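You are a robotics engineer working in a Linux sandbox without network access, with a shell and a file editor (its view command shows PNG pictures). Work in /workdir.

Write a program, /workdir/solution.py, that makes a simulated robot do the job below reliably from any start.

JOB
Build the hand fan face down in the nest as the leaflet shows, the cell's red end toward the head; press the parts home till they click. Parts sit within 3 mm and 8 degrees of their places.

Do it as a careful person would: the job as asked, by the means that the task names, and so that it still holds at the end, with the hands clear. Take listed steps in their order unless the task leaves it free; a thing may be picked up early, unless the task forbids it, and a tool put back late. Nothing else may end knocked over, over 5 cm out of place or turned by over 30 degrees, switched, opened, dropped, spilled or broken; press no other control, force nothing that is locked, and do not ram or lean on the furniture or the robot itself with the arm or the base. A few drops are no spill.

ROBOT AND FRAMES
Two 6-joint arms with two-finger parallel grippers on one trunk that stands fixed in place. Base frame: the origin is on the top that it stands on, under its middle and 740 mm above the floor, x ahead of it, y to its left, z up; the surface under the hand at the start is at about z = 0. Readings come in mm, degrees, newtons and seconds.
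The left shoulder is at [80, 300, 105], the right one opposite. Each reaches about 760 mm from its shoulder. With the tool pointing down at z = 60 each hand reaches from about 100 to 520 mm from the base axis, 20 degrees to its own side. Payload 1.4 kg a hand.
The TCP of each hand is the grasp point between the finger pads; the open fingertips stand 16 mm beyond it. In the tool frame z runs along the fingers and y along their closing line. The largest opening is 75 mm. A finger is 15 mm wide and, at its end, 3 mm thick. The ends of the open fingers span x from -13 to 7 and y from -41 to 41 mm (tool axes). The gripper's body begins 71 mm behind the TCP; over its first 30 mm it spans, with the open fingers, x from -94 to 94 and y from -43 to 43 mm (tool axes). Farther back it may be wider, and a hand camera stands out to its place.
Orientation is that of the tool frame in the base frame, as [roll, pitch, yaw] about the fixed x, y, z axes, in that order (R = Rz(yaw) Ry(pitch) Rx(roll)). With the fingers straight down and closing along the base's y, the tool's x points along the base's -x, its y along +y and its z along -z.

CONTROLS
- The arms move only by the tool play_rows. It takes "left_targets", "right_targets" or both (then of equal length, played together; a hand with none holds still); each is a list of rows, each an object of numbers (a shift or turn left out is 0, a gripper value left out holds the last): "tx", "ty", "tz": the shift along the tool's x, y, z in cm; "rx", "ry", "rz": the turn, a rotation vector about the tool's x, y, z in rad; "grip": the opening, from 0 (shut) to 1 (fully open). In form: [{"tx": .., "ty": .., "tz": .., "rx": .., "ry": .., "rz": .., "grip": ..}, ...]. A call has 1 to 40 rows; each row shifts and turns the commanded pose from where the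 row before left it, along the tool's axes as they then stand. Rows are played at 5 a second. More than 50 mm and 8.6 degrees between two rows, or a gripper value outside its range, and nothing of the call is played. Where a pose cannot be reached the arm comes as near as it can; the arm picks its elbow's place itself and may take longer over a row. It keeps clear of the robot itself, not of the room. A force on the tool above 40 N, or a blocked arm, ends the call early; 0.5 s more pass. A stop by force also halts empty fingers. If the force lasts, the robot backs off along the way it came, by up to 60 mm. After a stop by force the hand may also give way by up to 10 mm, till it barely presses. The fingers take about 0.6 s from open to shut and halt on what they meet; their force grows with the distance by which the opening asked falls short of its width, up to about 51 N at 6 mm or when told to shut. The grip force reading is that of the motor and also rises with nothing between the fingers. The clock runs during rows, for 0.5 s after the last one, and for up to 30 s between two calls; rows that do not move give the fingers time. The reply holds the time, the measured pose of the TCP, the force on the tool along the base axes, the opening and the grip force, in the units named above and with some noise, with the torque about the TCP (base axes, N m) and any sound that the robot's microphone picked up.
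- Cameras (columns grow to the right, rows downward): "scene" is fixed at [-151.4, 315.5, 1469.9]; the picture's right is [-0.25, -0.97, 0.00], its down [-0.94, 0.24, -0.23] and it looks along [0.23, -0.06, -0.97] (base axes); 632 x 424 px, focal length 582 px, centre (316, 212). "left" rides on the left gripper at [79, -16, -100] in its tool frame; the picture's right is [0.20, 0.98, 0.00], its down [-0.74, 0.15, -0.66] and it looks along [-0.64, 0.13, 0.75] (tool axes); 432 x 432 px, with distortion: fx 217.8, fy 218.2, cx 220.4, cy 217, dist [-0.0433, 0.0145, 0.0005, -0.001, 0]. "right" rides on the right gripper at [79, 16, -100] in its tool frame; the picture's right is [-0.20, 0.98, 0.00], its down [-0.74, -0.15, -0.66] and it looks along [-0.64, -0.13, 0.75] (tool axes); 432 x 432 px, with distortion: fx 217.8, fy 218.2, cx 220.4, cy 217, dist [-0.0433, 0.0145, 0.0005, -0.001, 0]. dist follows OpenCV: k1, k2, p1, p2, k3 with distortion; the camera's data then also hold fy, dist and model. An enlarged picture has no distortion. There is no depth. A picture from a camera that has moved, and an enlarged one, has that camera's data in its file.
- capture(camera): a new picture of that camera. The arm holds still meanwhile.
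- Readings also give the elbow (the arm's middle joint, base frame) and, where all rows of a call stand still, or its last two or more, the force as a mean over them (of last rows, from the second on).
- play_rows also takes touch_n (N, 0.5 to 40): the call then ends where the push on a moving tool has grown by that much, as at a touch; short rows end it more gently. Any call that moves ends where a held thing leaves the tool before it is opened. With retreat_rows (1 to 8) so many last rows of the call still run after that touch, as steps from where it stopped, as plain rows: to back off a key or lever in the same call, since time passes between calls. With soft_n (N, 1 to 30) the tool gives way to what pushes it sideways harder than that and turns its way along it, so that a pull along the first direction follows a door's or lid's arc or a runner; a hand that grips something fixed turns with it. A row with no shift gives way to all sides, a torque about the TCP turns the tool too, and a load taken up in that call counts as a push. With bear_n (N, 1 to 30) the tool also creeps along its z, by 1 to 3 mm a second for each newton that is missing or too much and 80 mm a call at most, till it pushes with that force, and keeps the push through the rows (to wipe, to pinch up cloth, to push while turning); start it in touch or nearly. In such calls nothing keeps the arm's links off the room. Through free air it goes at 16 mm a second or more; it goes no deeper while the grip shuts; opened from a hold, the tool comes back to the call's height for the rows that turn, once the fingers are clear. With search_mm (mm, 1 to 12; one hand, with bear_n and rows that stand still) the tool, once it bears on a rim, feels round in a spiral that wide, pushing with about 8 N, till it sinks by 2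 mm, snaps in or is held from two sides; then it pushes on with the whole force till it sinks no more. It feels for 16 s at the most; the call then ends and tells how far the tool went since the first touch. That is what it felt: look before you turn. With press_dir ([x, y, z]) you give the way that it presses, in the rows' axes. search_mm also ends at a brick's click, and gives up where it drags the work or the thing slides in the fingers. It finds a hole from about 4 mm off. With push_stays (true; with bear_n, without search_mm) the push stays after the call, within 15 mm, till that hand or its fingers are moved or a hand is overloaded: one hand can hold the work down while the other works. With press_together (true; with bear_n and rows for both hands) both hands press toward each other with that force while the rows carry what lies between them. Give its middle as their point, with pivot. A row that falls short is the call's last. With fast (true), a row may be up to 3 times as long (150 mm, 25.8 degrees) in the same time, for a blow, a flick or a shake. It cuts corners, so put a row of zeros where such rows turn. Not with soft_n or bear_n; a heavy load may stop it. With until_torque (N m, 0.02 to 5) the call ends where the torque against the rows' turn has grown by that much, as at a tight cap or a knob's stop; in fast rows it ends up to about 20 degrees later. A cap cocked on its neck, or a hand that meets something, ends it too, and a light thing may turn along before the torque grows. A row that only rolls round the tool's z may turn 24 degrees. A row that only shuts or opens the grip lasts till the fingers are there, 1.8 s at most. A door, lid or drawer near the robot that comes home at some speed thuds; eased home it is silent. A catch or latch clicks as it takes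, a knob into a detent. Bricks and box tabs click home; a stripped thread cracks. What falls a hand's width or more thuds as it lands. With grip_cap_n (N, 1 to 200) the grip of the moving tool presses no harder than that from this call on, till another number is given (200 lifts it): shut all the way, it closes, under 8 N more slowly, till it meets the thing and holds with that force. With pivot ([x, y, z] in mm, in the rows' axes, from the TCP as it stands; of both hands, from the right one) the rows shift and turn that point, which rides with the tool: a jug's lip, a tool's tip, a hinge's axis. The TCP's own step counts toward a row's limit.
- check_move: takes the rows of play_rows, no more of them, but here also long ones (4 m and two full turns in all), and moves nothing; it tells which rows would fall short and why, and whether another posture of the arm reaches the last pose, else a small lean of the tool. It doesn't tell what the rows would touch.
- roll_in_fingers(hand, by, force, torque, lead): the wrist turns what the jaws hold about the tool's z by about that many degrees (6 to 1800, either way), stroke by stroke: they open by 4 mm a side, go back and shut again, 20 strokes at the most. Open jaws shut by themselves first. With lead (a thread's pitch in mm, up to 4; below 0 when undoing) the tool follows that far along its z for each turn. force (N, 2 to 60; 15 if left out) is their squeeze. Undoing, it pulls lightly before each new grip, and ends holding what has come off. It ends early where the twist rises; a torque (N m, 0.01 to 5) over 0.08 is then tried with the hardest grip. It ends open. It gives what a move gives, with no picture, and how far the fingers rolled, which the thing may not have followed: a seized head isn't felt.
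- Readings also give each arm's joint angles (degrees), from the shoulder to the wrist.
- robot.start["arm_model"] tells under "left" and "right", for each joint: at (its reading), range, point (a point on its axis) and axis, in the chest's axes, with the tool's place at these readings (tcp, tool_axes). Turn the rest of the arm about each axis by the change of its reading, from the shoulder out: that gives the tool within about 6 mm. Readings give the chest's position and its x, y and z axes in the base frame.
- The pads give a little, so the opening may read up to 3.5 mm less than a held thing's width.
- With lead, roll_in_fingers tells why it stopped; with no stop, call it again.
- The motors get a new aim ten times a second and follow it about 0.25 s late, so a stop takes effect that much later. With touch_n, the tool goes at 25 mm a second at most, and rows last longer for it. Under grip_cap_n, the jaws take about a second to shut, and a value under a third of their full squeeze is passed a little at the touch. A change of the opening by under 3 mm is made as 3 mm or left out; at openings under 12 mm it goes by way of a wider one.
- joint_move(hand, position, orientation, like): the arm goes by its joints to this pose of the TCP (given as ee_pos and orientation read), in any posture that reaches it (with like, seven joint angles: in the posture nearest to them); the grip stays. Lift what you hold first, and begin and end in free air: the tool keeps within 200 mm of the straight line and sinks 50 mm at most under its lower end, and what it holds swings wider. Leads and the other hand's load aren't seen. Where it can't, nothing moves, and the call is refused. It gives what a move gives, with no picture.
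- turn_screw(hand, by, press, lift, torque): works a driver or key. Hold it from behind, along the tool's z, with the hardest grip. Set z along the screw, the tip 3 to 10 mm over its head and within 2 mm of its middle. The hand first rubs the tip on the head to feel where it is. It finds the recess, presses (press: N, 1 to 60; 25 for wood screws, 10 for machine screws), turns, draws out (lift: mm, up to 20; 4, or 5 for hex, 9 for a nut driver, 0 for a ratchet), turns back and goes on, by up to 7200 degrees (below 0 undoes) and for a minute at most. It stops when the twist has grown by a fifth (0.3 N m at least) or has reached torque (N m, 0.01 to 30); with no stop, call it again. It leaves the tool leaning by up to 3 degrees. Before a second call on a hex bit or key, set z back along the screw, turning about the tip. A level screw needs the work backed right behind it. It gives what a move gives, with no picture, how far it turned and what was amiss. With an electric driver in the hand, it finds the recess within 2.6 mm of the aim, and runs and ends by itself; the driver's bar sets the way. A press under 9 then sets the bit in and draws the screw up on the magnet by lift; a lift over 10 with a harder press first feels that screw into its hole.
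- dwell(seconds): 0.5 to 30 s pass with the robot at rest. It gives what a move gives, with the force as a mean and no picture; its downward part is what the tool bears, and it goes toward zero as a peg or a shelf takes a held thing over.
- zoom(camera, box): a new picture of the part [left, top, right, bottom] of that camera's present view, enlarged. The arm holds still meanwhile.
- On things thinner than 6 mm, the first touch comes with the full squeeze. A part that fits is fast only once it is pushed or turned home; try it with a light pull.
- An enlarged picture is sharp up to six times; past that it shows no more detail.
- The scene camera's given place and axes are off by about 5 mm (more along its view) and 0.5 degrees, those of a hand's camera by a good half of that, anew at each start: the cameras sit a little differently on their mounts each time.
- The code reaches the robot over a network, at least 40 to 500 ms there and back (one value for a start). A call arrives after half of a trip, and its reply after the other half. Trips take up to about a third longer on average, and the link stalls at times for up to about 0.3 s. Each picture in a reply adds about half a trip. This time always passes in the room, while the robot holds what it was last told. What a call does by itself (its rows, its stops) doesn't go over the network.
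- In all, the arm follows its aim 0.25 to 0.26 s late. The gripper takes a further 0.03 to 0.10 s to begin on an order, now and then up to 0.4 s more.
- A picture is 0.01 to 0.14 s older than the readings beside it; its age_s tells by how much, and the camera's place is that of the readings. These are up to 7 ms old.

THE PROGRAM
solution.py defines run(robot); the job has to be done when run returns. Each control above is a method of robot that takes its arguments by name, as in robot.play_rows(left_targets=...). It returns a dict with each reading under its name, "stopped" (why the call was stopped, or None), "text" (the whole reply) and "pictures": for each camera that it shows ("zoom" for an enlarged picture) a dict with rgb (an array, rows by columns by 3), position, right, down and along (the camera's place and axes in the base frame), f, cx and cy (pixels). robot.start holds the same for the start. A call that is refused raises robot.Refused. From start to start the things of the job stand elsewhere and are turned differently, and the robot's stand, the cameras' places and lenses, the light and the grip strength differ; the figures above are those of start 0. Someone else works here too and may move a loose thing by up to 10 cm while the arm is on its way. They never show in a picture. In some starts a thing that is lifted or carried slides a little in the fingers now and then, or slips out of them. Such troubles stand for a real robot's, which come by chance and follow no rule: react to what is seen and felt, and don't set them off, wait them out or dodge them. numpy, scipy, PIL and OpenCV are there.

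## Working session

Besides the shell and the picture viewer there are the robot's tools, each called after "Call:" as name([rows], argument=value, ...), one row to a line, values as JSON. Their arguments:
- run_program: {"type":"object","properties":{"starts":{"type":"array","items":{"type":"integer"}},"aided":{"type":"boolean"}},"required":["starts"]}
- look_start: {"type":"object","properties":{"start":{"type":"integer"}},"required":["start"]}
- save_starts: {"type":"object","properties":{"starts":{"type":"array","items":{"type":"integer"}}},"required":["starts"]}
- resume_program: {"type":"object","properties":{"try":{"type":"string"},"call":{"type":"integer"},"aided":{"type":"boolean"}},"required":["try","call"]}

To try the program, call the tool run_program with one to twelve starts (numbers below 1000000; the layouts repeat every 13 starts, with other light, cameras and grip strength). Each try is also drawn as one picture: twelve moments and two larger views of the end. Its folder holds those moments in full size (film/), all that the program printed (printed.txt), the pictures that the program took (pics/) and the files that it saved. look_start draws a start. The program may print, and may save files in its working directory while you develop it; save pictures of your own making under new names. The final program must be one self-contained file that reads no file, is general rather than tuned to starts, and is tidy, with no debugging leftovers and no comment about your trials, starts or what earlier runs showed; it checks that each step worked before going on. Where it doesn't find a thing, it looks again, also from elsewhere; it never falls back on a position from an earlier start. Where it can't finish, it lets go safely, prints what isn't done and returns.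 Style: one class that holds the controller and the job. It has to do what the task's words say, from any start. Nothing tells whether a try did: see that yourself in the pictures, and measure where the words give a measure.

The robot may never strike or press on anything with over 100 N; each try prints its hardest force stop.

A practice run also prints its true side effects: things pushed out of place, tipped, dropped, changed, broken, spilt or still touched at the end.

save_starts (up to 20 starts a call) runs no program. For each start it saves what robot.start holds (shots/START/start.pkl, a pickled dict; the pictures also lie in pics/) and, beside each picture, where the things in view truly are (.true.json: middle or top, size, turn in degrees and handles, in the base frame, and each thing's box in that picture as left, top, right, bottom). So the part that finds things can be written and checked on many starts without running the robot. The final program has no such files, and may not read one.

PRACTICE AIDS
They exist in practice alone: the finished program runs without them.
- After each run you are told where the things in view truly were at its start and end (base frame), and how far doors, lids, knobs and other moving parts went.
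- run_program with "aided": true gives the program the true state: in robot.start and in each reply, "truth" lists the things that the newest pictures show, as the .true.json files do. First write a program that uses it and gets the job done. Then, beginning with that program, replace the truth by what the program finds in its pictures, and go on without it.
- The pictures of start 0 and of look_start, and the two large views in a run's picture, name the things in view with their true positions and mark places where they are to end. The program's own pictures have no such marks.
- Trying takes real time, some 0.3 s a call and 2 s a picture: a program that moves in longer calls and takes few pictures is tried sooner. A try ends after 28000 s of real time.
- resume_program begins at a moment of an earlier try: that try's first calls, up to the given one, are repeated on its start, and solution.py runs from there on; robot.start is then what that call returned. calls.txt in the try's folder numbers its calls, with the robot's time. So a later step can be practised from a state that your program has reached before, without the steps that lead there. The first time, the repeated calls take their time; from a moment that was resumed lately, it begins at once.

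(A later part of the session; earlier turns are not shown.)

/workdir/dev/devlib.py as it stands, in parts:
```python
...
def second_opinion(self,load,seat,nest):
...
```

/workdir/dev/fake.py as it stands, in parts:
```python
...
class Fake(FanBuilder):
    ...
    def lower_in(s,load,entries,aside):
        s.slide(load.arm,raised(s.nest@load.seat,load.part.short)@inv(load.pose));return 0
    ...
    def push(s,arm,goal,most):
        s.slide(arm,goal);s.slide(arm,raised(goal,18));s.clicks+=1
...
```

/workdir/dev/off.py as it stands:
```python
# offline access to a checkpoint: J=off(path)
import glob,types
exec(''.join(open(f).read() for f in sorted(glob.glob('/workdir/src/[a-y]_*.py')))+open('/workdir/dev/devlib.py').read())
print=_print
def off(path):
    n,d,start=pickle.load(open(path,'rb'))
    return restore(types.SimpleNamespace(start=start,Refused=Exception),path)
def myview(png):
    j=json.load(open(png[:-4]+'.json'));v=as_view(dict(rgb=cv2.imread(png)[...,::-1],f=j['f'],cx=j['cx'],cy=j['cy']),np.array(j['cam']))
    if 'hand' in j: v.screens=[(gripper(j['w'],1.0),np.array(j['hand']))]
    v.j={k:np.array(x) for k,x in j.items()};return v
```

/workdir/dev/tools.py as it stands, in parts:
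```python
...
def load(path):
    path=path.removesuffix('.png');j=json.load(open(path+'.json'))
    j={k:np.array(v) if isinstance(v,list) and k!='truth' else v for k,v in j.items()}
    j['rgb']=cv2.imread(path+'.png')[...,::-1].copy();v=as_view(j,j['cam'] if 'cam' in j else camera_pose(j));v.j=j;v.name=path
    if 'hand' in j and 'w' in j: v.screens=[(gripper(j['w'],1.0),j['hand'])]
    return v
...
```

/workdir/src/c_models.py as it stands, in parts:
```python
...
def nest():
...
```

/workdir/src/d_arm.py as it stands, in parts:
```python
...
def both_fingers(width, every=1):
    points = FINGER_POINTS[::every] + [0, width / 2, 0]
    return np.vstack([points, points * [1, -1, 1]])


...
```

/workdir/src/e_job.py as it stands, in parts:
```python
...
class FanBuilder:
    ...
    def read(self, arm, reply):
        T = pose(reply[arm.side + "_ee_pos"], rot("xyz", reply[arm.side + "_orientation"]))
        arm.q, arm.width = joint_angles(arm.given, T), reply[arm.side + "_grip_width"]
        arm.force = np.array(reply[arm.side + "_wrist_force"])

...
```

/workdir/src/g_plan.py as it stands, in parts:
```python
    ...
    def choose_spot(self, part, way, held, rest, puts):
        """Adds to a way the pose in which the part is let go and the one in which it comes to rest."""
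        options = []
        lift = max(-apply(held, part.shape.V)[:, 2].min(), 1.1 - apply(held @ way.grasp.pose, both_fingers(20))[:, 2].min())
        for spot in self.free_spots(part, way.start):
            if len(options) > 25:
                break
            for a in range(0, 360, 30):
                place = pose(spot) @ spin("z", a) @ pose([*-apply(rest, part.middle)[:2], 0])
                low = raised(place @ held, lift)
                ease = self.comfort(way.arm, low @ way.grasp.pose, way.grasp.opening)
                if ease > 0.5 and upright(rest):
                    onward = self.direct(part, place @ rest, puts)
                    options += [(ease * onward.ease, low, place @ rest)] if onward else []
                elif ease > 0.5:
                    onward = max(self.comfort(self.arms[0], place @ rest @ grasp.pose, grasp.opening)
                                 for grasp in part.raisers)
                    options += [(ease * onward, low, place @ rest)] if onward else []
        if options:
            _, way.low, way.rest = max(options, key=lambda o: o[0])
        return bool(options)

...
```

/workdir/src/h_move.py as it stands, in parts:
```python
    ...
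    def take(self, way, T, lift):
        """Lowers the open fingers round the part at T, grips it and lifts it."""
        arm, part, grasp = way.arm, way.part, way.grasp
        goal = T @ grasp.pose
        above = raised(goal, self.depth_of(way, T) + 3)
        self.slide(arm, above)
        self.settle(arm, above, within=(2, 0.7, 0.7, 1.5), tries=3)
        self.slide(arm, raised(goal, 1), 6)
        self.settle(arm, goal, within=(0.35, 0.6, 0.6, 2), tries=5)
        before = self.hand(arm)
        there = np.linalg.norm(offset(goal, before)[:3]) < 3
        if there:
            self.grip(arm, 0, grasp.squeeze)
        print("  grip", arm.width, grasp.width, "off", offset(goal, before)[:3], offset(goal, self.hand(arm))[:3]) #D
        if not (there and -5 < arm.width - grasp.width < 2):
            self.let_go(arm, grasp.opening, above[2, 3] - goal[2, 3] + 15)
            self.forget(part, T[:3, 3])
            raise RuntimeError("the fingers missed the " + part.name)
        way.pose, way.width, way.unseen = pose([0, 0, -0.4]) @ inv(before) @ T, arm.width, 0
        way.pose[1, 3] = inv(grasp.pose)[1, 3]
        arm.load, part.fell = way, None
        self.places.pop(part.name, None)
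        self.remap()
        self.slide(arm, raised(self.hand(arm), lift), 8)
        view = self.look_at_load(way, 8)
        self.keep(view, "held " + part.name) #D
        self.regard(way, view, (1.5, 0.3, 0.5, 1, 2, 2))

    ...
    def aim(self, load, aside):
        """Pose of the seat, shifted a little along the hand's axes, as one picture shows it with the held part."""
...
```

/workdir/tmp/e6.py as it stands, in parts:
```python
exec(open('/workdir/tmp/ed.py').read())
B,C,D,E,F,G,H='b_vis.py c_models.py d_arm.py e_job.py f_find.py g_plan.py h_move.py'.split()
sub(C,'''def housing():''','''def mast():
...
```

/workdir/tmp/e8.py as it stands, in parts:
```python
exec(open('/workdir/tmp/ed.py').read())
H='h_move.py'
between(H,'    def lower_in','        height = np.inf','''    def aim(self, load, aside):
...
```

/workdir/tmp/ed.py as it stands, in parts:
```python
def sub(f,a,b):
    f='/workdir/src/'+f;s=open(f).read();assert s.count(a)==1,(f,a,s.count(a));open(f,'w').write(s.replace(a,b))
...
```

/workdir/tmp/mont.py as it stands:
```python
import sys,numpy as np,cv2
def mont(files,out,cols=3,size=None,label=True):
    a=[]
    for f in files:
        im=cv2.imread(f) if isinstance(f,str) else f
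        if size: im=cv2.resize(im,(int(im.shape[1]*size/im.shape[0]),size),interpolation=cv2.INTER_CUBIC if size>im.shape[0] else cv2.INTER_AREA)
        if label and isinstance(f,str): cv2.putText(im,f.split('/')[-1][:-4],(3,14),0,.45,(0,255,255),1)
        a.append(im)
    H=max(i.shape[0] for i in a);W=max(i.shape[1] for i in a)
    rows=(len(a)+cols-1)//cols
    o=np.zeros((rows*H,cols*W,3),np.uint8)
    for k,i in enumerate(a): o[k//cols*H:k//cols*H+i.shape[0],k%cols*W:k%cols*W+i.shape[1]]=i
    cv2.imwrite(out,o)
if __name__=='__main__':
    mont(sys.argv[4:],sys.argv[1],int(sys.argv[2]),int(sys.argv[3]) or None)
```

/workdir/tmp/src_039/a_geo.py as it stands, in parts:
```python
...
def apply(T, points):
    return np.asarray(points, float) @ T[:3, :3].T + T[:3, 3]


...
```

```bash
cd /workdir && cat > tmp/e1.py <<'EOF'
exec(open('/workdir/tmp/ed.py').read())
sub('h_move.py','''        arm.load, part.fell = way, None
''','''        arm.load, way.start, part.fell = way, T, None
''')
sub('g_plan.py','''        lift = max(-apply(held, part.shape.V)[:, 2].min(), 1.1 - apply(held @ way.grasp.pose, both_fingers(20))[:, 2].min())
''','''        tips = apply(held @ way.grasp.pose, both_fingers(way.grasp.opening))
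        lift = max(-apply(held, part.shape.V)[:, 2].min(), 0.6 - tips[:, 2].min())
''')
EOF
python3 tmp/e1.py; ./mk dev/full.py; cat dev/fake.py | head -50; time python3 dev/fake.py runs/039_start25/cp_*surveyed.pk | tail -30
```

```text
built
# planner-only dry run from a 'surveyed' checkpoint:  fake.py cp.pk [seed...]   (seed>0: parts shuffled by up to 100 mm and turned)
exec(open('/workdir/dev/off.py').read())
import io,contextlib
class Fake(FanBuilder):
    rows=0
    def follow(s,arm,path):
        for q in path:
            if room_in_joints(q)<-1.5: s.notes_.append('LIMIT%s'%np.round(q));break
        s.rows+=len(path);arm.q=path[-1]-arm.errors-arm.play;return True
    def settle(s,arm,T,*a,**k): return s.follow(arm,[joint_angles(arm.build,T)])
    def grip(s,arm,width,force=200): arm.width=width if force==200 and width>0 or not s.taking else s.taking
    taking=0
    def take(s,way,T,lift):
        s.taking=way.grasp.width;FanBuilder.take(s,way,T,lift);s.taking=0
    def sight(s,arm,part,T): return T
    def regard(s,*a): pass
    def look_at_load(s,*a): pass
    def relax(s,*a): pass
    def keep(s,*a,**k): pass
    def checkpoint(s,*a,**k): pass
    def lower_in(s,load,entries,aside):
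        s.slide(load.arm,raised(s.nest@load.seat,load.part.short)@inv(load.pose));return 0
    def inspect(s,arm,part,seat): return s.nest@seat,s.nest@seat
    def push(s,arm,goal,most):
        s.slide(arm,goal);s.slide(arm,raised(goal,18));s.clicks+=1
    def seek(s,part): raise RuntimeError('unknown '+part.name)
    def detour(s,*a):
        t=time.process_time();r=FanBuilder.detour(s,*a);s.notes_.append('detour%d:%s/%.0fs'%(a[-1],len(r) if r else None,time.process_time()-t));return r
def dry(path,seed):
    global print
    J=off(path);J.__class__=Fake;J.notes_=[];rng=np.random.default_rng(seed)
    tr={NAMES.get(t['name'],t['name']):t for t in json.load(open('/workdir/shots/%d/pics/000_scene.true.json'%(int(re.search(r'start(\d+)',path)[1])%13)))['things']}
    for p in [J.things['pallet']]+J.missing():
        if p.name in tr and p.name not in J.places:
            t=tr[p.name];J.places[p.name]=J.lying_at(p,np.array(t['centre']),p.rests[-1],t['foot_top_z'][0] if t['foot_top_z'][0]>8 else 0)[0]
            c=apply(J.places[p.name],p.middle);J.places[p.name]=pose(c)@spin('z',t['yaw'])@pose(-c)@J.places[p.name]
    J.remap()
    if seed:
        for name in rng.permutation([n for n,T in J.places.items() if n!='pallet' and abs(T[2,3]-14)>.1]):
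            p=J.things[name];T0=J.places[name];J.remap(without=(name,));c=apply(T0,p.middle)*[1,1,0]
            for _ in range(50):
                T=pose(c+np.r_[rng.uniform(-75,75,2),0])@spin('z',rng.uniform(0,360))@pose(-c)@T0
                V=apply(T,p.shape.V)
                if J.maps[12][cells(V)].max()<0 and V[:,0].min()>10 and V[:,0].max()<470 and min(np.linalg.norm(T[:2,3]-a.base) for a in J.arms)>90: J.places[name]=T;break
        J.remap()
    out=[];t0=time.process_time()
    def print(*a,**k):
        if a and a[0]=='plan': J.notes_.append(a[3][0].upper()+a[2][0]+('(%.2f)'%a[4] if a[4]<.3 else ''))
        if a and a[0]=='TROUBLE': J.notes_.append('<<%s>>'%a[1])
    for p in J.parts:
039_start25 0 cpu 18 housing:Dl detour12:3/0s <<'NoneType' object has no attribute 'size'>> <<'NoneType' object has no attribute 'size'>> FAIL at [259. 523.] r298 | tile:Dl <<'NoneType' object has no attribute 'size'>> <<'NoneType' object has no attribute 'size'>> <<'NoneType' object has no attribute 'size'>> FAIL at [167. 424.] r164 | sink:Dl <<'NoneType' object has no attribute 'size'>> <<'NoneType' object has no attribute 'size'>> <<'NoneType' object has no attribute 'size'>> FAIL at [423. 273.] r363 | motor:Rl(0.07) Rl Dl <<'NoneType' object has no attribute 'size'>> FAIL at [ 84. 180.] r122 | rotor:Dl <<'NoneType' object has no attribute 'size'>> <<'NoneType' object has no attribute 'size'>> <<'NoneType' object has no attribute 'size'>> FAIL at [158. 249.] r110 | frame:Dl <<'NoneType' object has no attribute 'size'>> <<'NoneType' object has no attribute 'size'>> <<'NoneType' object has no attribute 'size'>> FAIL at [310. 352.] r255 | board:Dl <<'NoneType' object has no attribute 'size'>> <<'NoneType' object has no attribute 'size'>> <<'NoneType' object has no attribute 'size'>>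 FAIL at [184. 377.] r145 | cell:Dl <<'NoneType' object has no attribute 'size'>> <<'NoneType' object has no attribute 'size'>> <<'NoneType' object has no attribute 'size'>> FAIL at [277.  78.] r310 | clamp:Rl Dl <<'NoneType' object has no attribute 'size'>> <<'NoneType' object has no attribute 'size'>> FAIL at [391. 207.] r343 | loop:Dl <<'NoneType' object has no attribute 'size'>> <<'NoneType' object has no attribute 'size'>> <<'NoneType' object has no attribute 'size'>> FAIL at [200. 330.] r142 | shell:Rr detour12:4/2s Dl detour12:3/0s FAIL at [386.  57.] r406 | grille:Dl <<'NoneType' object has no attribute 'size'>> <<'NoneType' object has no attribute 'size'>> <<'NoneType' object has no attribute 'size'>> FAIL at [182.  68.] r262 | ring:Rr Dl detour12:3/0s <<'NoneType' object has no attribute 'size'>> FAIL at [ 285. -177.] r256
real	0m19.370s
user	0m18.561s
sys	0m0.955s
```

```bash
cd /workdir && python3 - <<'EOF'
s=open('dev/fake.py').read()
s=s.replace("def lower_in(s,load,entries,aside):","def aim(s,load,aside): return s.nest@load.seat\n    def second_opinion(s,*a): pass\n    def lower_in(s,load,seat,aside):").replace("def push(s,arm,goal,most):","def push(s,arm,goal,most,shove):")
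open('dev/fake.py','w').write(s)
EOF
for s in 25 26 27 28 29 30; do python3 dev/fake.py runs/039_start$s/cp_*surveyed.pk | tail -3; done & for s in 31 32 33 34 35 36; do python3 dev/fake.py runs/039_start$s/cp_*surveyed.pk | tail -3; done; wait
```

```text
039_start31 0 cpu 13 housing:Dl | tile:Dl | sink:Dl | motor:Rl Rr detour12:3/2s Dl detour12:3/0s | rotor:Dl | frame:Rl Dl | board:Dl | cell:Dl | clamp:Rl Dl | loop:Dl | shell:Rl Dl | grille:Dl | ring:Dl detour12:3/0s
039_start25 0 cpu 13 housing:Dl detour12:3/0s | tile:Dl | sink:Dl | motor:Rl(0.07) Rl Dl | rotor:Dl | frame:Dl | board:Dl | cell:Dl | clamp:Rl Dl | loop:Dl | shell:Rr detour12:4/2s Dl detour12:3/0s detour12:3/0s | grille:Dl | ring:Rr Dl detour12:3/0s
039_start26 0 cpu 10 housing:Dl | tile:Dl | sink:Dl | motor:Rl Dl | rotor:Dl detour12:3/0s detour12:4/0s | frame:Dl | board:Dl | cell:Dl | clamp:Rl Dl | loop:Dl | shell:Rl Dl | grille:Dl detour12:3/0s detour12:4/0s | ring:Dl detour12:3/1s detour12:6/0s
039_start32 0 cpu 13 housing:Dl | tile:Dl | sink:Dl | motor:Rr(0.26) detour12:4/2s detour12:3/0s Dl | rotor:Dl | frame:Dl | board:Dl | cell:Dl | clamp:Dl | loop:Dl | shell:Rr detour12:4/1s Dl detour12:4/0s detour12:3/0s | grille:Dl | ring:Dl
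039_start33 0 cpu 9 housing:Dl | tile:Dl | sink:Dl | motor:Rl Rl Dl | rotor:Dl detour12:3/0s detour12:3/0s | frame:Rl Dl | board:Dl | cell:Dl | clamp:Rr Dl | loop:Dl | shell:Rl Dl | grille:Dl | ring:Dl
039_start34 0 cpu 8 housing:Dl(0.28) | tile:Dl | sink:Rl(0.26) detour12:3/0s detour12:3/0s Dl detour12:5/0s | motor:Rl Dl | rotor:Dl | frame:Dl | board:Dl | cell:Rl Dl | clamp:Rl Dl | loop:Dl | shell:Dl | grille:Dl | ring:Dl detour12:3/0s detour12:3/0s
039_start27 0 cpu 29 housing:Dr | tile:Dr | sink:Dr detour12:3/0s detour12:6/1s | motor:Rr Rl detour12:3/0s detour12:4/5s Dr detour12:3/1s | rotor:Rl Dr detour12:3/2s | frame:Rl detour12:3/3s Dr detour12:3/1s detour12:4/2s | board:Dr | cell:Rr Dr | clamp:Rr Dr | loop:Dr | shell:Dr | grille:Dr | ring:Dr detour12:3/0s detour12:3/0s
039_start35 0 cpu 11 housing:Dl | tile:Dl | sink:Dl | motor:Rl Dl | rotor:Dl detour12:4/0s detour12:3/0s | frame:Dl | board:Dl | cell:Rr detour12:3/0s Dl detour12:3/1s | clamp:Dl | loop:Dl | shell:Rl detour12:3/0s Dl | grille:Dl | ring:Dl
039_start36 0 cpu 12 housing:Dl | tile:Dl | sink:Dl | motor:Rl detour12:3/0s Dl | rotor:Dl | frame:Rl detour12:4/0s Dl | board:Dl | cell:Rl Dl | clamp:Dl | loop:Dl | shell:Rr detour12:4/1s Dl detour12:3/0s | grille:Dl | ring:Rr Dl detour12:3/0s
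039_start28 0 cpu 19 housing:Rl Dl | tile:Dl | sink:Dl detour12:3/0s detour12:4/0s | motor:Rl Rl Dl | rotor:Dl detour12:3/0s detour12:3/0s | frame:Rl Dl | board:Dl | cell:Rl Dl | clamp:Dl | loop:Dl | shell:Rr detour12:4/3s Dl detour12:3/0s | grille:Dl | ring:Rr detour12:5/1s Dl detour12:3/2s
039_start29 0 cpu 9 housing:Dr | tile:Dr | sink:Dr | motor:Rr Rr Dr | rotor:Dr | frame:Dr | board:Dr | cell:Dr | clamp:Dr | loop:Dr | shell:Dr | grille:Dr | ring:Dr detour12:3/0s detour12:3/0s
039_start30 0 cpu 15 housing:Rl Dl | tile:Dl | sink:Dl | motor:Rl Rl Dl | rotor:Dl | frame:Dl | board:Dl | cell:Rr detour12:4/0s Dl detour12:3/1s | clamp:Rr detour12:3/1s Dl detour12:3/1s | loop:Dl | shell:Dl | grille:Dl | ring:Dl detour12:3/0s detour12:4/0s
```

```bash
cd /workdir && cat tmp/loopbody.py && ./mk tmp/loopbody.py
```

```text
def run(robot):
    n=start_no();J=restore(robot,sorted(glob.glob('/workdir/runs/039_start%d/cp_*over_wire_loop.pk'%n))[0])
    def tell(tag):
        r=robot.capture(camera='scene');t={NAMES.get(x['name'],x['name']):x for x in r['truth']}
        arm=J.arms[0]
        _print(tag,'tip',apply(inv(J.nest)@J.hand(arm),[0,0,TIP]).round(1),'F',arm.force,[(n[-5:],t[n]['centre']) for n in ('front housing','frame','wire loop') if n in t],'clicks',J.clicks-J.clicks_due())
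    b=FanBuilder.bear
    def bear(self,arm,T,p,f):
        r=b(self,arm,T,p,f);tell(round(-f[2]));return r
    FanBuilder.bear=bear
    J.build_in(J.things['wire loop']);tell('end')
import glob
built
```

Call:
resume_program(try="039_start26", call=562, aided=true)

```text
start 26: the program crashed; ended at 874 s after 140 calls; force stops 0; side effects: none; picture: runs/046_start26/film.png
truly, at the start (base frame, mm): front housing middle [170.0, 53.0, 13.0], turned 150.0 degrees; ceramic cooler tile middle [232.0, 416.0, 16.0], turned -123.0 degrees; round grille middle [347.0, -78.0, 6.0], turned -148.0 degrees; copper heat sink middle [240.0, 85.0, 5.0], turned -90.0 degrees; small motor middle [113.0, 460.0, 8.0], turned 155.0 degrees; small rotor middle [300.0, 564.0, 8.0], turned 158.0 degrees; bare frame middle [156.0, 598.0, 9.0], turned 15.0 degrees; driver board middle [204.0, 374.0, 19.0], turned -123.0 degrees; banded cell middle [186.0, -61.0, 9.0], turned -150.0 degrees; cell clamp middle [383.0, 266.0, 6.0], turned -99.0 degrees; open back shell middle [348.0, 109.0, 17.0], turned 19.0 degrees; trim ring middle [9.0, 130.0, 5.0], turned -63.0 degrees; hand fan leaflet middle [548.0, 235.0, 133.0], turned -87.0 degrees; carton of trim rings middle [549.0, -295.0, 55.0], turned -88.0 degrees; parts pallet middle [204.0, 374.0, 8.0], turned -123.0 degrees; carton of rotors middle [543.0, -105.0, 85.0], turned -89.0 degrees
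truly, at the end (base frame, mm): round grille middle [347.0, -78.0, 6.0], turned -148.0 degrees; small rotor middle [284.0, 225.0, 46.0], turned 73.0 degrees; bare frame middle [232.0, 225.0, 32.0], turned -90.0 degrees; banded cell middle [197.0, 225.0, 34.0], turned -91.0 degrees; cell clamp middle [199.0, 225.0, 39.0], turned 91.0 degrees; wire loop middle [140.0, 226.0, 35.0], turned -91.0 degrees; open back shell middle [348.0, 109.0, 17.0], turned 19.0 degrees; trim ring middle [9.0, 130.0, 5.0], turned -63.0 degrees; parts pallet middle [204.0, 374.0, 8.0], turned -123.0 degrees; hand fan leaflet middle [548.0, 235.0, 133.0], turned -87.0 degrees; carton of drums middle [543.0, -525.0, 55.0], turned -92.0 degrees
 0
9 tip [  -1.7 -133.6   35.1] F [-0.6 -0.1 10.3] [('frame', [231.0, 226.0, 33.0]), (' loop', [143.0, 225.0, 34.0])] clicks 0
14 tip [  -1.5 -133.5   34.9] F [-1.7  1.1 14.3] [('frame', [231.0, 226.0, 33.0]), (' loop', [143.0, 225.0, 34.0])] clicks 0
19 tip [  -2.2 -133.1   34.5] F [-1.7  1.  16.7] [('frame', [231.0, 225.0, 33.0]), (' loop', [143.0, 225.0, 34.0])] clicks 0
24 tip [  -2.3 -133.2   34.1] F [-2.3 -2.  23.7] [('frame', [232.0, 225.0, 34.0]), (' loop', [143.0, 225.0, 34.0])] clicks 0
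4 tip [   0.4 -133.    36.7] F [-1.6  0.   4.1] [('frame', [232.0, 226.0, 32.0]), (' loop', [144.0, 225.0, 35.0])] clicks 0
9 tip [   0.1 -132.6   36.1] F [-2.4  0.8  9.9] [('frame', [232.0, 225.0, 32.0]), (' loop', [144.0, 225.0, 35.0])] clicks 0
14 tip [  -0.2 -132.2   35.8] F [-2.  -0.4 13.8] [('frame', [232.0, 225.0, 32.0]), (' loop', [144.0, 226.0, 35.0])] clicks 0
19 tip [  -0.2 -132.4   35.5] F [-2.3 -1.2 17.7] [('frame', [232.0, 225.0, 32.0]), (' loop', [144.0, 226.0, 35.0])] clicks 0
24 tip [  -0.4 -132.4   35.3] F [-1.8 -0.9 20.5] [('frame', [232.0, 225.0, 32.0]), (' loop', [144.0, 226.0, 35.0])] clicks 0
29 tip [  -0.6 -132.9   33.4] F [-2.2  0.2 24. ] [('frame', [232.0, 225.0, 32.0]), (' loop', [144.0, 225.0, 34.0])] clicks 0
4 tip [   0.3 -129.7   36.8] F [-1.1  0.2  6.2] [('frame', [232.0, 225.0, 31.0]), (' loop', [144.0, 225.0, 35.0])] clicks 0
9 tip [  -0.2 -129.2   36.3] F [-2.6  0.1 11.9] [('frame', [232.0, 225.0, 32.0]), (' loop', [144.0, 225.0, 35.0])] clicks 0
14 tip [  -0.1 -129.3   35.6] F [-3.6  1.3 15.5] [('frame', [232.0, 225.0, 32.0]), (' loop', [144.0, 225.0, 35.0])] clicks 0
19 tip [  -0.5 -129.    35.6] F [-3.3 -1.2 18.1] [('frame', [232.0, 225.0, 32.0]), (' loop', [144.0, 225.0, 35.0])] clicks 0
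24 tip [  -0.7 -129.6   35.2] F [-2.4 -0.9 21.7] [('frame', [232.0, 225.0, 32.0]), (' loop', [144.0, 225.0, 35.0])] clicks 0
29 tip [  -1.  -129.9   34.6] F [-2.8 -0.7 27.5] [('frame', [232.0, 225.0, 32.0]), (' loop', [144.0, 225.0, 35.0])] clicks 0
Traceback (most recent call last):
  File "solution.py", line 2065, in run
    J.build_in(J.things['wire loop']);tell('end')
    ~~~~~~~~~~^^^^^^^^^^^^^^^^^^^^^^^
  File "solution.py", line 1960, in build_in
    raise RuntimeError(trouble)
RuntimeError: no grasp reaches the wire loop
```

```bash
cd /workdir && grep -v settle runs/046_start26/log.txt | cut -c1-170 | head -70; ls runs/046_start26 runs/046_start26/ov; head -30 runs/044_start26/printed.txt; cat runs/046_start26/printed.txt | head -8
```

```text
== checkpoint 563 over wire loop t 6 cpu 1
  in hand [0. 0. 0. 0. 0. 0.] 0.27 2.36 0.16 -7.21 
  nest [-0.11  0.79  0.04 -0.04 -0.    0.05] 0.51
  work [-0.34  0.32 -0.02 -0.    0.    0.06] 0.49
  in hand [ 0.04 -0.    0.02 -0.   -0.06  0.01] 0.36 10.32 0.31 5.76 
  nest [ 0.13  0.28  0.13 -0.04 -0.01 -0.03] 0.49
  work [-0.04  0.23 -0.01 -0.    0.    0.17] 0.43
  start [0.72 2.27 6.32] dipped [-0.47 -0.75  2.46]
  lowered [-0.47 -0.75  2.46] [-0.4  0.4  3.9]
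  nest [ 0.14  0.52  0.24 -0.01  0.02 -0.1 ] 0.45
  work [ 0.13  0.1   0.01 -0.   -0.    0.01] 0.32
  visual gap [-1.95  0.36  2.24] encoder [-1.79  0.48  2.45] yaw 0.7 0.31
  nest [ 0.7   0.16  0.29 -0.04 -0.02  0.07] 0.49
  work [ 0.05  0.27  0.   -0.    0.    0.01] 0.47
  placed [ 0.17  0.07  0.55  2.17 -0.9   0.89] 0.43 42.91 0.36 26.35 
  push 24 [ 1.05  1.95 -2.69] [-2.3 -2.  23.7]
  nest [-0.08 -0.13  0.21  0.01 -0.01 -0.18] 0.55
  work [ 0.18  0.03  0.01 -0.    0.    0.04] 0.62
  placed [ 0.25  0.16  1.78  0.15 -0.09 -0.27] 0.35 23.65 0.36 22.83 
  push 29 [ 2.06  0.9  -4.64] [-2.2  0.2 24. ]
  nest [ 0.19 -0.14  0.23 -0.   -0.03 -0.13] 0.5
  work [ 0.41  0.16  0.04 -0.   -0.   -0.03] 0.56
  placed [0.25 0.17 1.95 0.21 0.39 0.09] 0.37 26.6 0.37 27.1 
  push 29 [ 4.37  1.11 -3.6 ] [-2.8 -0.7 27.5]
  nest [ 0.51  0.03  0.29 -0.01 -0.02 -0.1 ] 0.49
  work [ 0.44  0.16  0.04  0.   -0.   -0.07] 0.56
  placed [ 0.31  0.19  2.28 -0.03  0.15  0.1 ] 0.36 25.64 0.35 22.37 
  grip 27.3 28.6 off [-0.22 -0.31 -0.11] [-0.8  -0.03  0.31]
  in hand [0. 0. 0. 0. 0. 0.] 0.18 -5.51 0.15 -8.7 
== checkpoint 637 over wire loop t 139 cpu 9
  in hand [0. 0. 0. 0. 0. 0.] 0.1 -12.21 0.36 10.07 
  nest [-0.28  0.37 -0.11  0.05  0.01 -0.13] 0.54
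  work [-0.16 -0.03 -0.02 -0.    0.    0.01] 0.46
  in hand [ 0.39 -0.46 -2.01 -0.42  0.22  0.24] 0.1 -11.85 0.57 28.98 SLID
plan wire loop left direct 0.51 0
  sight [ 1.68  0.14  0.18 -0.05  0.06  0.09] 0.56 r 258.92 free z 1.15
  grip 27.3 28.6 off [0.53 0.48 0.73] [-0.55  0.38  0.4 ]
  in hand [-1.25  0.43  2.54  0.27 10.05 -0.06] 0.36 9.8 0.56 26.86 SLID
== checkpoint 662 over wire loop t 179 cpu 12
  in hand [-0.04  0.01 -0.03  0.    0.    0.04] 0.36 10.17 0.42 15.01 
  nest [ 0.06 -0.59  0.3   0.04  0.04  0.  ] 0.59
  work [ 0.23 -0.13 -0.01  0.    0.02  0.14] 0.58
  in hand [-0.05  0.01 -0.04 -0.01 -0.    0.04] 0.41 13.65 0.39 11.86 
  nest [ 0.14 -0.36  0.52  0.04  0.09  0.03] 0.6
  work [ 0.25 -0.14 -0.   -0.    0.02  0.09] 0.55
  start [0.96 1.64 6.71] dipped [-1.67 -1.69  0.65]
  lowered [-1.67 -1.69  0.65] [0.1 0.6 0.3]
  nest [-0.18 -0.31  0.36  0.05  0.02 -0.1 ] 0.56
  work [ 0.15 -0.04  0.   -0.    0.   -0.02] 0.52
  visual gap [-1.82  1.72  1.03] encoder [-2.28  1.85  0.84] yaw 0.3 0.34
  nest [ 0.35 -0.06  0.42  0.05 -0.01 -0.08] 0.5
  work [ 0.34 -0.03  0.03  0.   -0.    0.02] 0.52
  placed [-0.85 -0.28 -0.65 -0.57 -0.39  0.92] 0.24 -2.24 0.22 -4.74 
TROUBLE the wire loop is not in its seat
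== checkpoint 681 trouble t 212 cpu 16
doubt [135.71 227.21   8.  ] 50
  nest [-0.03  0.28  0.39  0.01  0.03 -0.  ] 0.59
  work [ 0.17 -0.15  0.01  0.    0.    0.15] 0.54
  heap 728 0.43 [[-0.02, 0.99, 0.14, 129.81], [-0.98, -0.05, 0.17, 231.05], [0.17, -0.14, 0.98, 32.49]]
  landed [128.67 230.5   27.49]
TROUBLE no grasp reaches the wire loop
== checkpoint 685 trouble t 222 cpu 19
TROUBLE no grasp reaches the wire loop
== checkpoint 685 trouble t 223 cpu 19
TROUBLE no grasp reaches the wire loop
== checkpoint 685 trouble t 223 cpu 19
TROUBLE no grasp reaches the wire loop
== checkpoint 685 trouble t 223 cpu 19
TROUBLE no grasp reaches the wire loop
== checkpoint 685 trouble t 223 cpu 20
runs/046_start26:
calls.txt
cp_0563_over_wire_loop.pk
cp_0637_over_wire_loop.pk
cp_0662_over_wire_loop.pk
cp_0681_trouble.pk
cp_0685_trouble.pk
film
film.png
log.txt
my
ov
pics
printed.txt
solution.py

runs/046_start26/ov:
0564_hover_wire_loop.jpg
0566_hover_wire_loop.jpg
0569_lowered_wire_loop.jpg
0575_placed_wire_loop.jpg
0595_placed_wire_loop.jpg
0611_placed_wire_loop.jpg
0625_placed_wire_loop.jpg
0638_hover_wire_loop.jpg
0663_hover_wire_loop.jpg
0665_hover_wire_loop.jpg
0675_lowered_wire_loop.jpg
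0681_placed_wire_loop.jpg
inserted tip [  -0.2 -141.4   47.3] F [-0.6  0.  -1.7] [('frame', [231.0, 225.0, 32.0], [23.0, 40.0]), (' loop', [143.0, 225.0, 35.0], [32.0, 38.0])] clicks 0
touch tip [   0.2 -135.2   36.5] F [-1.7  0.9  6.1] [('frame', [231.0, 225.0, 32.0], [23.0, 41.0]), (' loop', [142.0, 225.0, 35.0], [31.0, 38.0])] clicks 0
4 tip [  -0.2 -134.1   36.1] F [-0.9 -0.7  8.2] [('frame', [231.0, 225.0, 32.0], [22.0, 41.0]), (' loop', [143.0, 224.0, 35.0], [31.0, 38.0])] clicks 0
9 tip [   0.1 -133.8   35.7] F [-1.3  0.7 12.1] [('frame', [231.0, 225.0, 33.0], [22.0, 44.0]), (' loop', [143.0, 224.0, 35.0], [31.0, 38.0])] clicks 0
14 tip [  -0.2 -133.4   35.4] F [-2.9  1.1 15.8] [('frame', [231.0, 225.0, 33.0], [22.0, 45.0]), (' loop', [143.0, 224.0, 34.0], [31.0, 38.0])] clicks 0
19 tip [  -0.4 -133.    34.1] F [-0.5  0.1 21.4] [('frame', [231.0, 225.0, 31.0], [23.0, 40.0]), (' loop', [143.0, 224.0, 34.0], [31.0, 36.0])] clicks 1
off tip [   1.2 -133.1   50.8] F [ 0.6 -0.1 -1.4] [('frame', [231.0, 225.0, 32.0], [23.0, 40.0]), (' loop', [143.0, 224.0, 34.0], [32.0, 36.0])] clicks 1
4 tip [  -1.3 -134.6   36. ] F [0.3 0.6 4.5] [('frame', [231.0, 225.0, 32.0]), (' loop', [143.0, 225.0, 35.0])] clicks 0
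9 tip [  -1.7 -133.6   35.1] F [-0.6 -0.1 10.3] [('frame', [231.0, 226.0, 33.0]), (' loop', [143.0, 225.0, 34.0])] clicks 0
14 tip [  -1.5 -133.5   34.9] F [-1.7  1.1 14.3] [('frame', [231.0, 226.0, 33.0]), (' loop', [143.0, 225.0, 34.0])] clicks 0
19 tip [  -2.2 -133.1   34.5] F [-1.7  1.  16.7] [('frame', [231.0, 225.0, 33.0]), (' loop', [143.0, 225.0, 34.0])] clicks 0
24 tip [  -2.3 -133.2   34.1] F [-2.3 -2.  23.7] [('frame', [232.0, 225.0, 34.0]), (' loop', [143.0, 225.0, 34.0])] clicks 0
4 tip [   0.4 -133.    36.7] F [-1.6  0.   4.1] [('frame', [232.0, 226.0, 32.0]), (' loop', [144.0, 225.0, 35.0])] clicks 0
9 tip [   0.1 -132.6   36.1] F [-2.4  0.8  9.9] [('frame', [232.0, 225.0, 32.0]), (' loop', [144.0, 225.0, 35.0])] clicks 0
14 tip [  -0.2 -132.2   35.8] F [-2.  -0.4 13.8] [('frame', [232.0, 225.0, 32.0]), (' loop', [144.0, 226.0, 35.0])] clicks 0
```

```bash
cd /workdir && for r in runs/036_* runs/039_*; do echo -n "$r: "; awk '/over wire loop/{p=1} /built wire loop/{p=0} p' $r/log.txt | grep -E "placed|push|snap|pop" | head -7 | sed -E 's/ +/ /g; s/placed (\[[^]]*\]).*/P\1/; s/#[0-9]+ heard: //' | tr '\n' ';' | cut -c1-420; echo; done
```

```text
runs/036_start13: 
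runs/036_start14: 
runs/036_start15:  P[ 0.24 -0.03 -3.29 -0.23 0.04 -1.23]; P[ 0.06 -1.57 3.37 -5.19 -0.79 0.57]; push 24 [-0.93 1.21 -4.74] [ 1.3 -0.8 20.7]; P[ 1.06 -4.08 3.09 5.25 -0.87 -0.19]; P[ 1.94 2.49 7.21 2.3 -1.87 1.54];

runs/036_start16:  P[-0.63 0.24 1.88 2.28 -2.97 1.08]; push 24 [-0.77 -1.78 -3.16] [-0.9 -0.6 21.3]; P[-0.57 0.2 1.36 1.12 -4. 0.33]; snap; push 29 [-2.3 -3.05 -5.17] [ 0.4 0.1 27.7];

runs/036_start17:  P[ 0.37 0.15 1.59 0.02 -0.89 0.11]; push 24 [ 0.29 0.56 -2.94] [-0.3 -0.2 25.1]; P[ 0.21 0.1 1.34 0.28 -2.02 -1.49]; snap; push 24 [ 0.58 0.16 -3.59] [ 0. 1.1 24.7];

runs/036_start18: 
runs/036_start19:  P[ 0.17 -0.05 -1.94 -0.59 -0.25 0.78];

runs/036_start20:  P[-0.25 -0.07 -0.31 0.19 -2.32 -1.54]; push 24 [ 0.5 -0.15 -1.99] [-0.2 -0.7 24. ]; P[-0.15 0.02 0.97 -0.14 -1.81 -1.94]; snap; push 29 [-2.75 2.18 -5.22] [ 0.8 0.4 27.6];

runs/036_start21: 
runs/036_start22: 
runs/036_start23: 
runs/036_start24: 
runs/039_start25: 
runs/039_start26:  P[ 0.06 0.04 0.85 0.69 -0.77 0.03]; push 24 [-1.65 2.34 -2.81] [-0.1 -0.7 24.5]; P[ 0.14 0.12 1.94 0.2 -0.68 -0.15]; push 29 [-2.2 3.25 -4.18] [-1.1 -0.6 27.9]; P[ 0.15 0.12 1.88 0.23 -0.3 -0.33]; push 29 [-1.14 2.8 -4.32] [ 0.6 -1.1 25.8]; P[ 0.25 0.14 1.95 0.42 -0.71 0.17];

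runs/039_start27:  P[-0.34 0.11 0.78 2.94 -1.44 -4.09]; push 24 [-1.58 -0.44 -3.51] [ 0.4 1.2 22.4]; P[ 0.53 -0.31 -4.66 -0.13 0.83 -4.06];

runs/039_start28:  P[-0.19 -0.07 -1.28 1.41 0.68 2.78];

runs/039_start29:  P[ 0.32 0. 1.31 3.31 -0.93 0.5 ]; push 24 [-1.09 -1.21 -3.54] [-1.7 1.9 21.5]; P[ 0.45 -0.01 1.99 1.35 -1.11 -0.31]; snap; push 29 [-1.15 -1.39 -4.77] [-1. -0.3 24.6];

runs/039_start30:  P[ 1.26 0.26 -0.56 0.62 -0.48 0.41]; snap; push 19 [-1.09 0.82 -2.27] [-0.3 -0.1 21.4];

runs/039_start31:  P[-0.31 -0.05 0.22 1.39 -2.46 -1.52]; snap; push 24 [ 0.27 0.93 -2.98] [ 0.3 -0.3 25. ];

runs/039_start32:  P[ 0.06 0.1 2.09 2.08 -1.18 0.78]; push 24 [-0.51 0.97 -3.7 ] [ 0.2 0.2 22.5]; P[ 0. 0.08 1.71 0.5 -0.48 0.46]; snap; push 29 [-1.51 2.19 -5.05] [-0.1 -0.5 26.1];

runs/039_start33:  P[-0.16 -0.01 0.65 0.81 0.44 -0.67]; push 24 [-0.04 1.62 -2.59] [-0.3 -0.5 25.9]; P[ 0.18 0.06 0.15 -0.41 -1.18 0.27]; push 29 [-2.28 2.25 -4.06] [-1.3 0.2 28.9]; P[-1.03 -0.16 2.55 0.89 -0.99 -2.3 ]; push 29 [-1.02 1.73 -4.91] [-0.1 -0.4 25.3]; P[-0.49 -0.02 2.38 0.39 -0.46 -1.91];

runs/039_start34: 
runs/039_start35:  P[0.29 0.14 1.66 0.83 0.12 1.23]; snap; push 24 [-0.34 0.76 -3.18] [ 0.6 0.8 25.1];

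runs/039_start36:  P[-0.13 -0.02 0.52 0.19 0.34 -0.38]; push 24 [ 0.17 0.74 -1.43] [ 0.8 -1.1 23.3]; P[-0.2 -0.06 -0.01 1.43 0.19 0.47]; snap; push 24 [-0.82 0.41 -2.82] [ 0.7 0.2 25.4];
```

```bash
cd /workdir && ls runs/046_start26/my | head -30; python3 tmp/mont.py tmp/m.png 2 640 runs/046_start26/my/0575*.png runs/046_start26/my/0595*.png
```

```text
0564_hover_wire_loop.json
0564_hover_wire_loop.png
0566_hover_wire_loop.json
0566_hover_wire_loop.png
0569_lowered_wire_loop.json
0569_lowered_wire_loop.png
0575_placed_wire_loop.json
0575_placed_wire_loop.png
0595_placed_wire_loop.json
0595_placed_wire_loop.png
0611_placed_wire_loop.json
0611_placed_wire_loop.png
0625_placed_wire_loop.json
0625_placed_wire_loop.png
0636_held_wire_loop.json
0636_held_wire_loop.png
0638_hover_wire_loop.json
0638_hover_wire_loop.png
0648_sight_wire_loop.json
0648_sight_wire_loop.png
0661_held_wire_loop.json
0661_held_wire_loop.png
0663_hover_wire_loop.json
0663_hover_wire_loop.png
0665_hover_wire_loop.json
0665_hover_wire_loop.png
0675_lowered_wire_loop.json
0675_lowered_wire_loop.png
0681_placed_wire_loop.json
0681_placed_wire_loop.png
```

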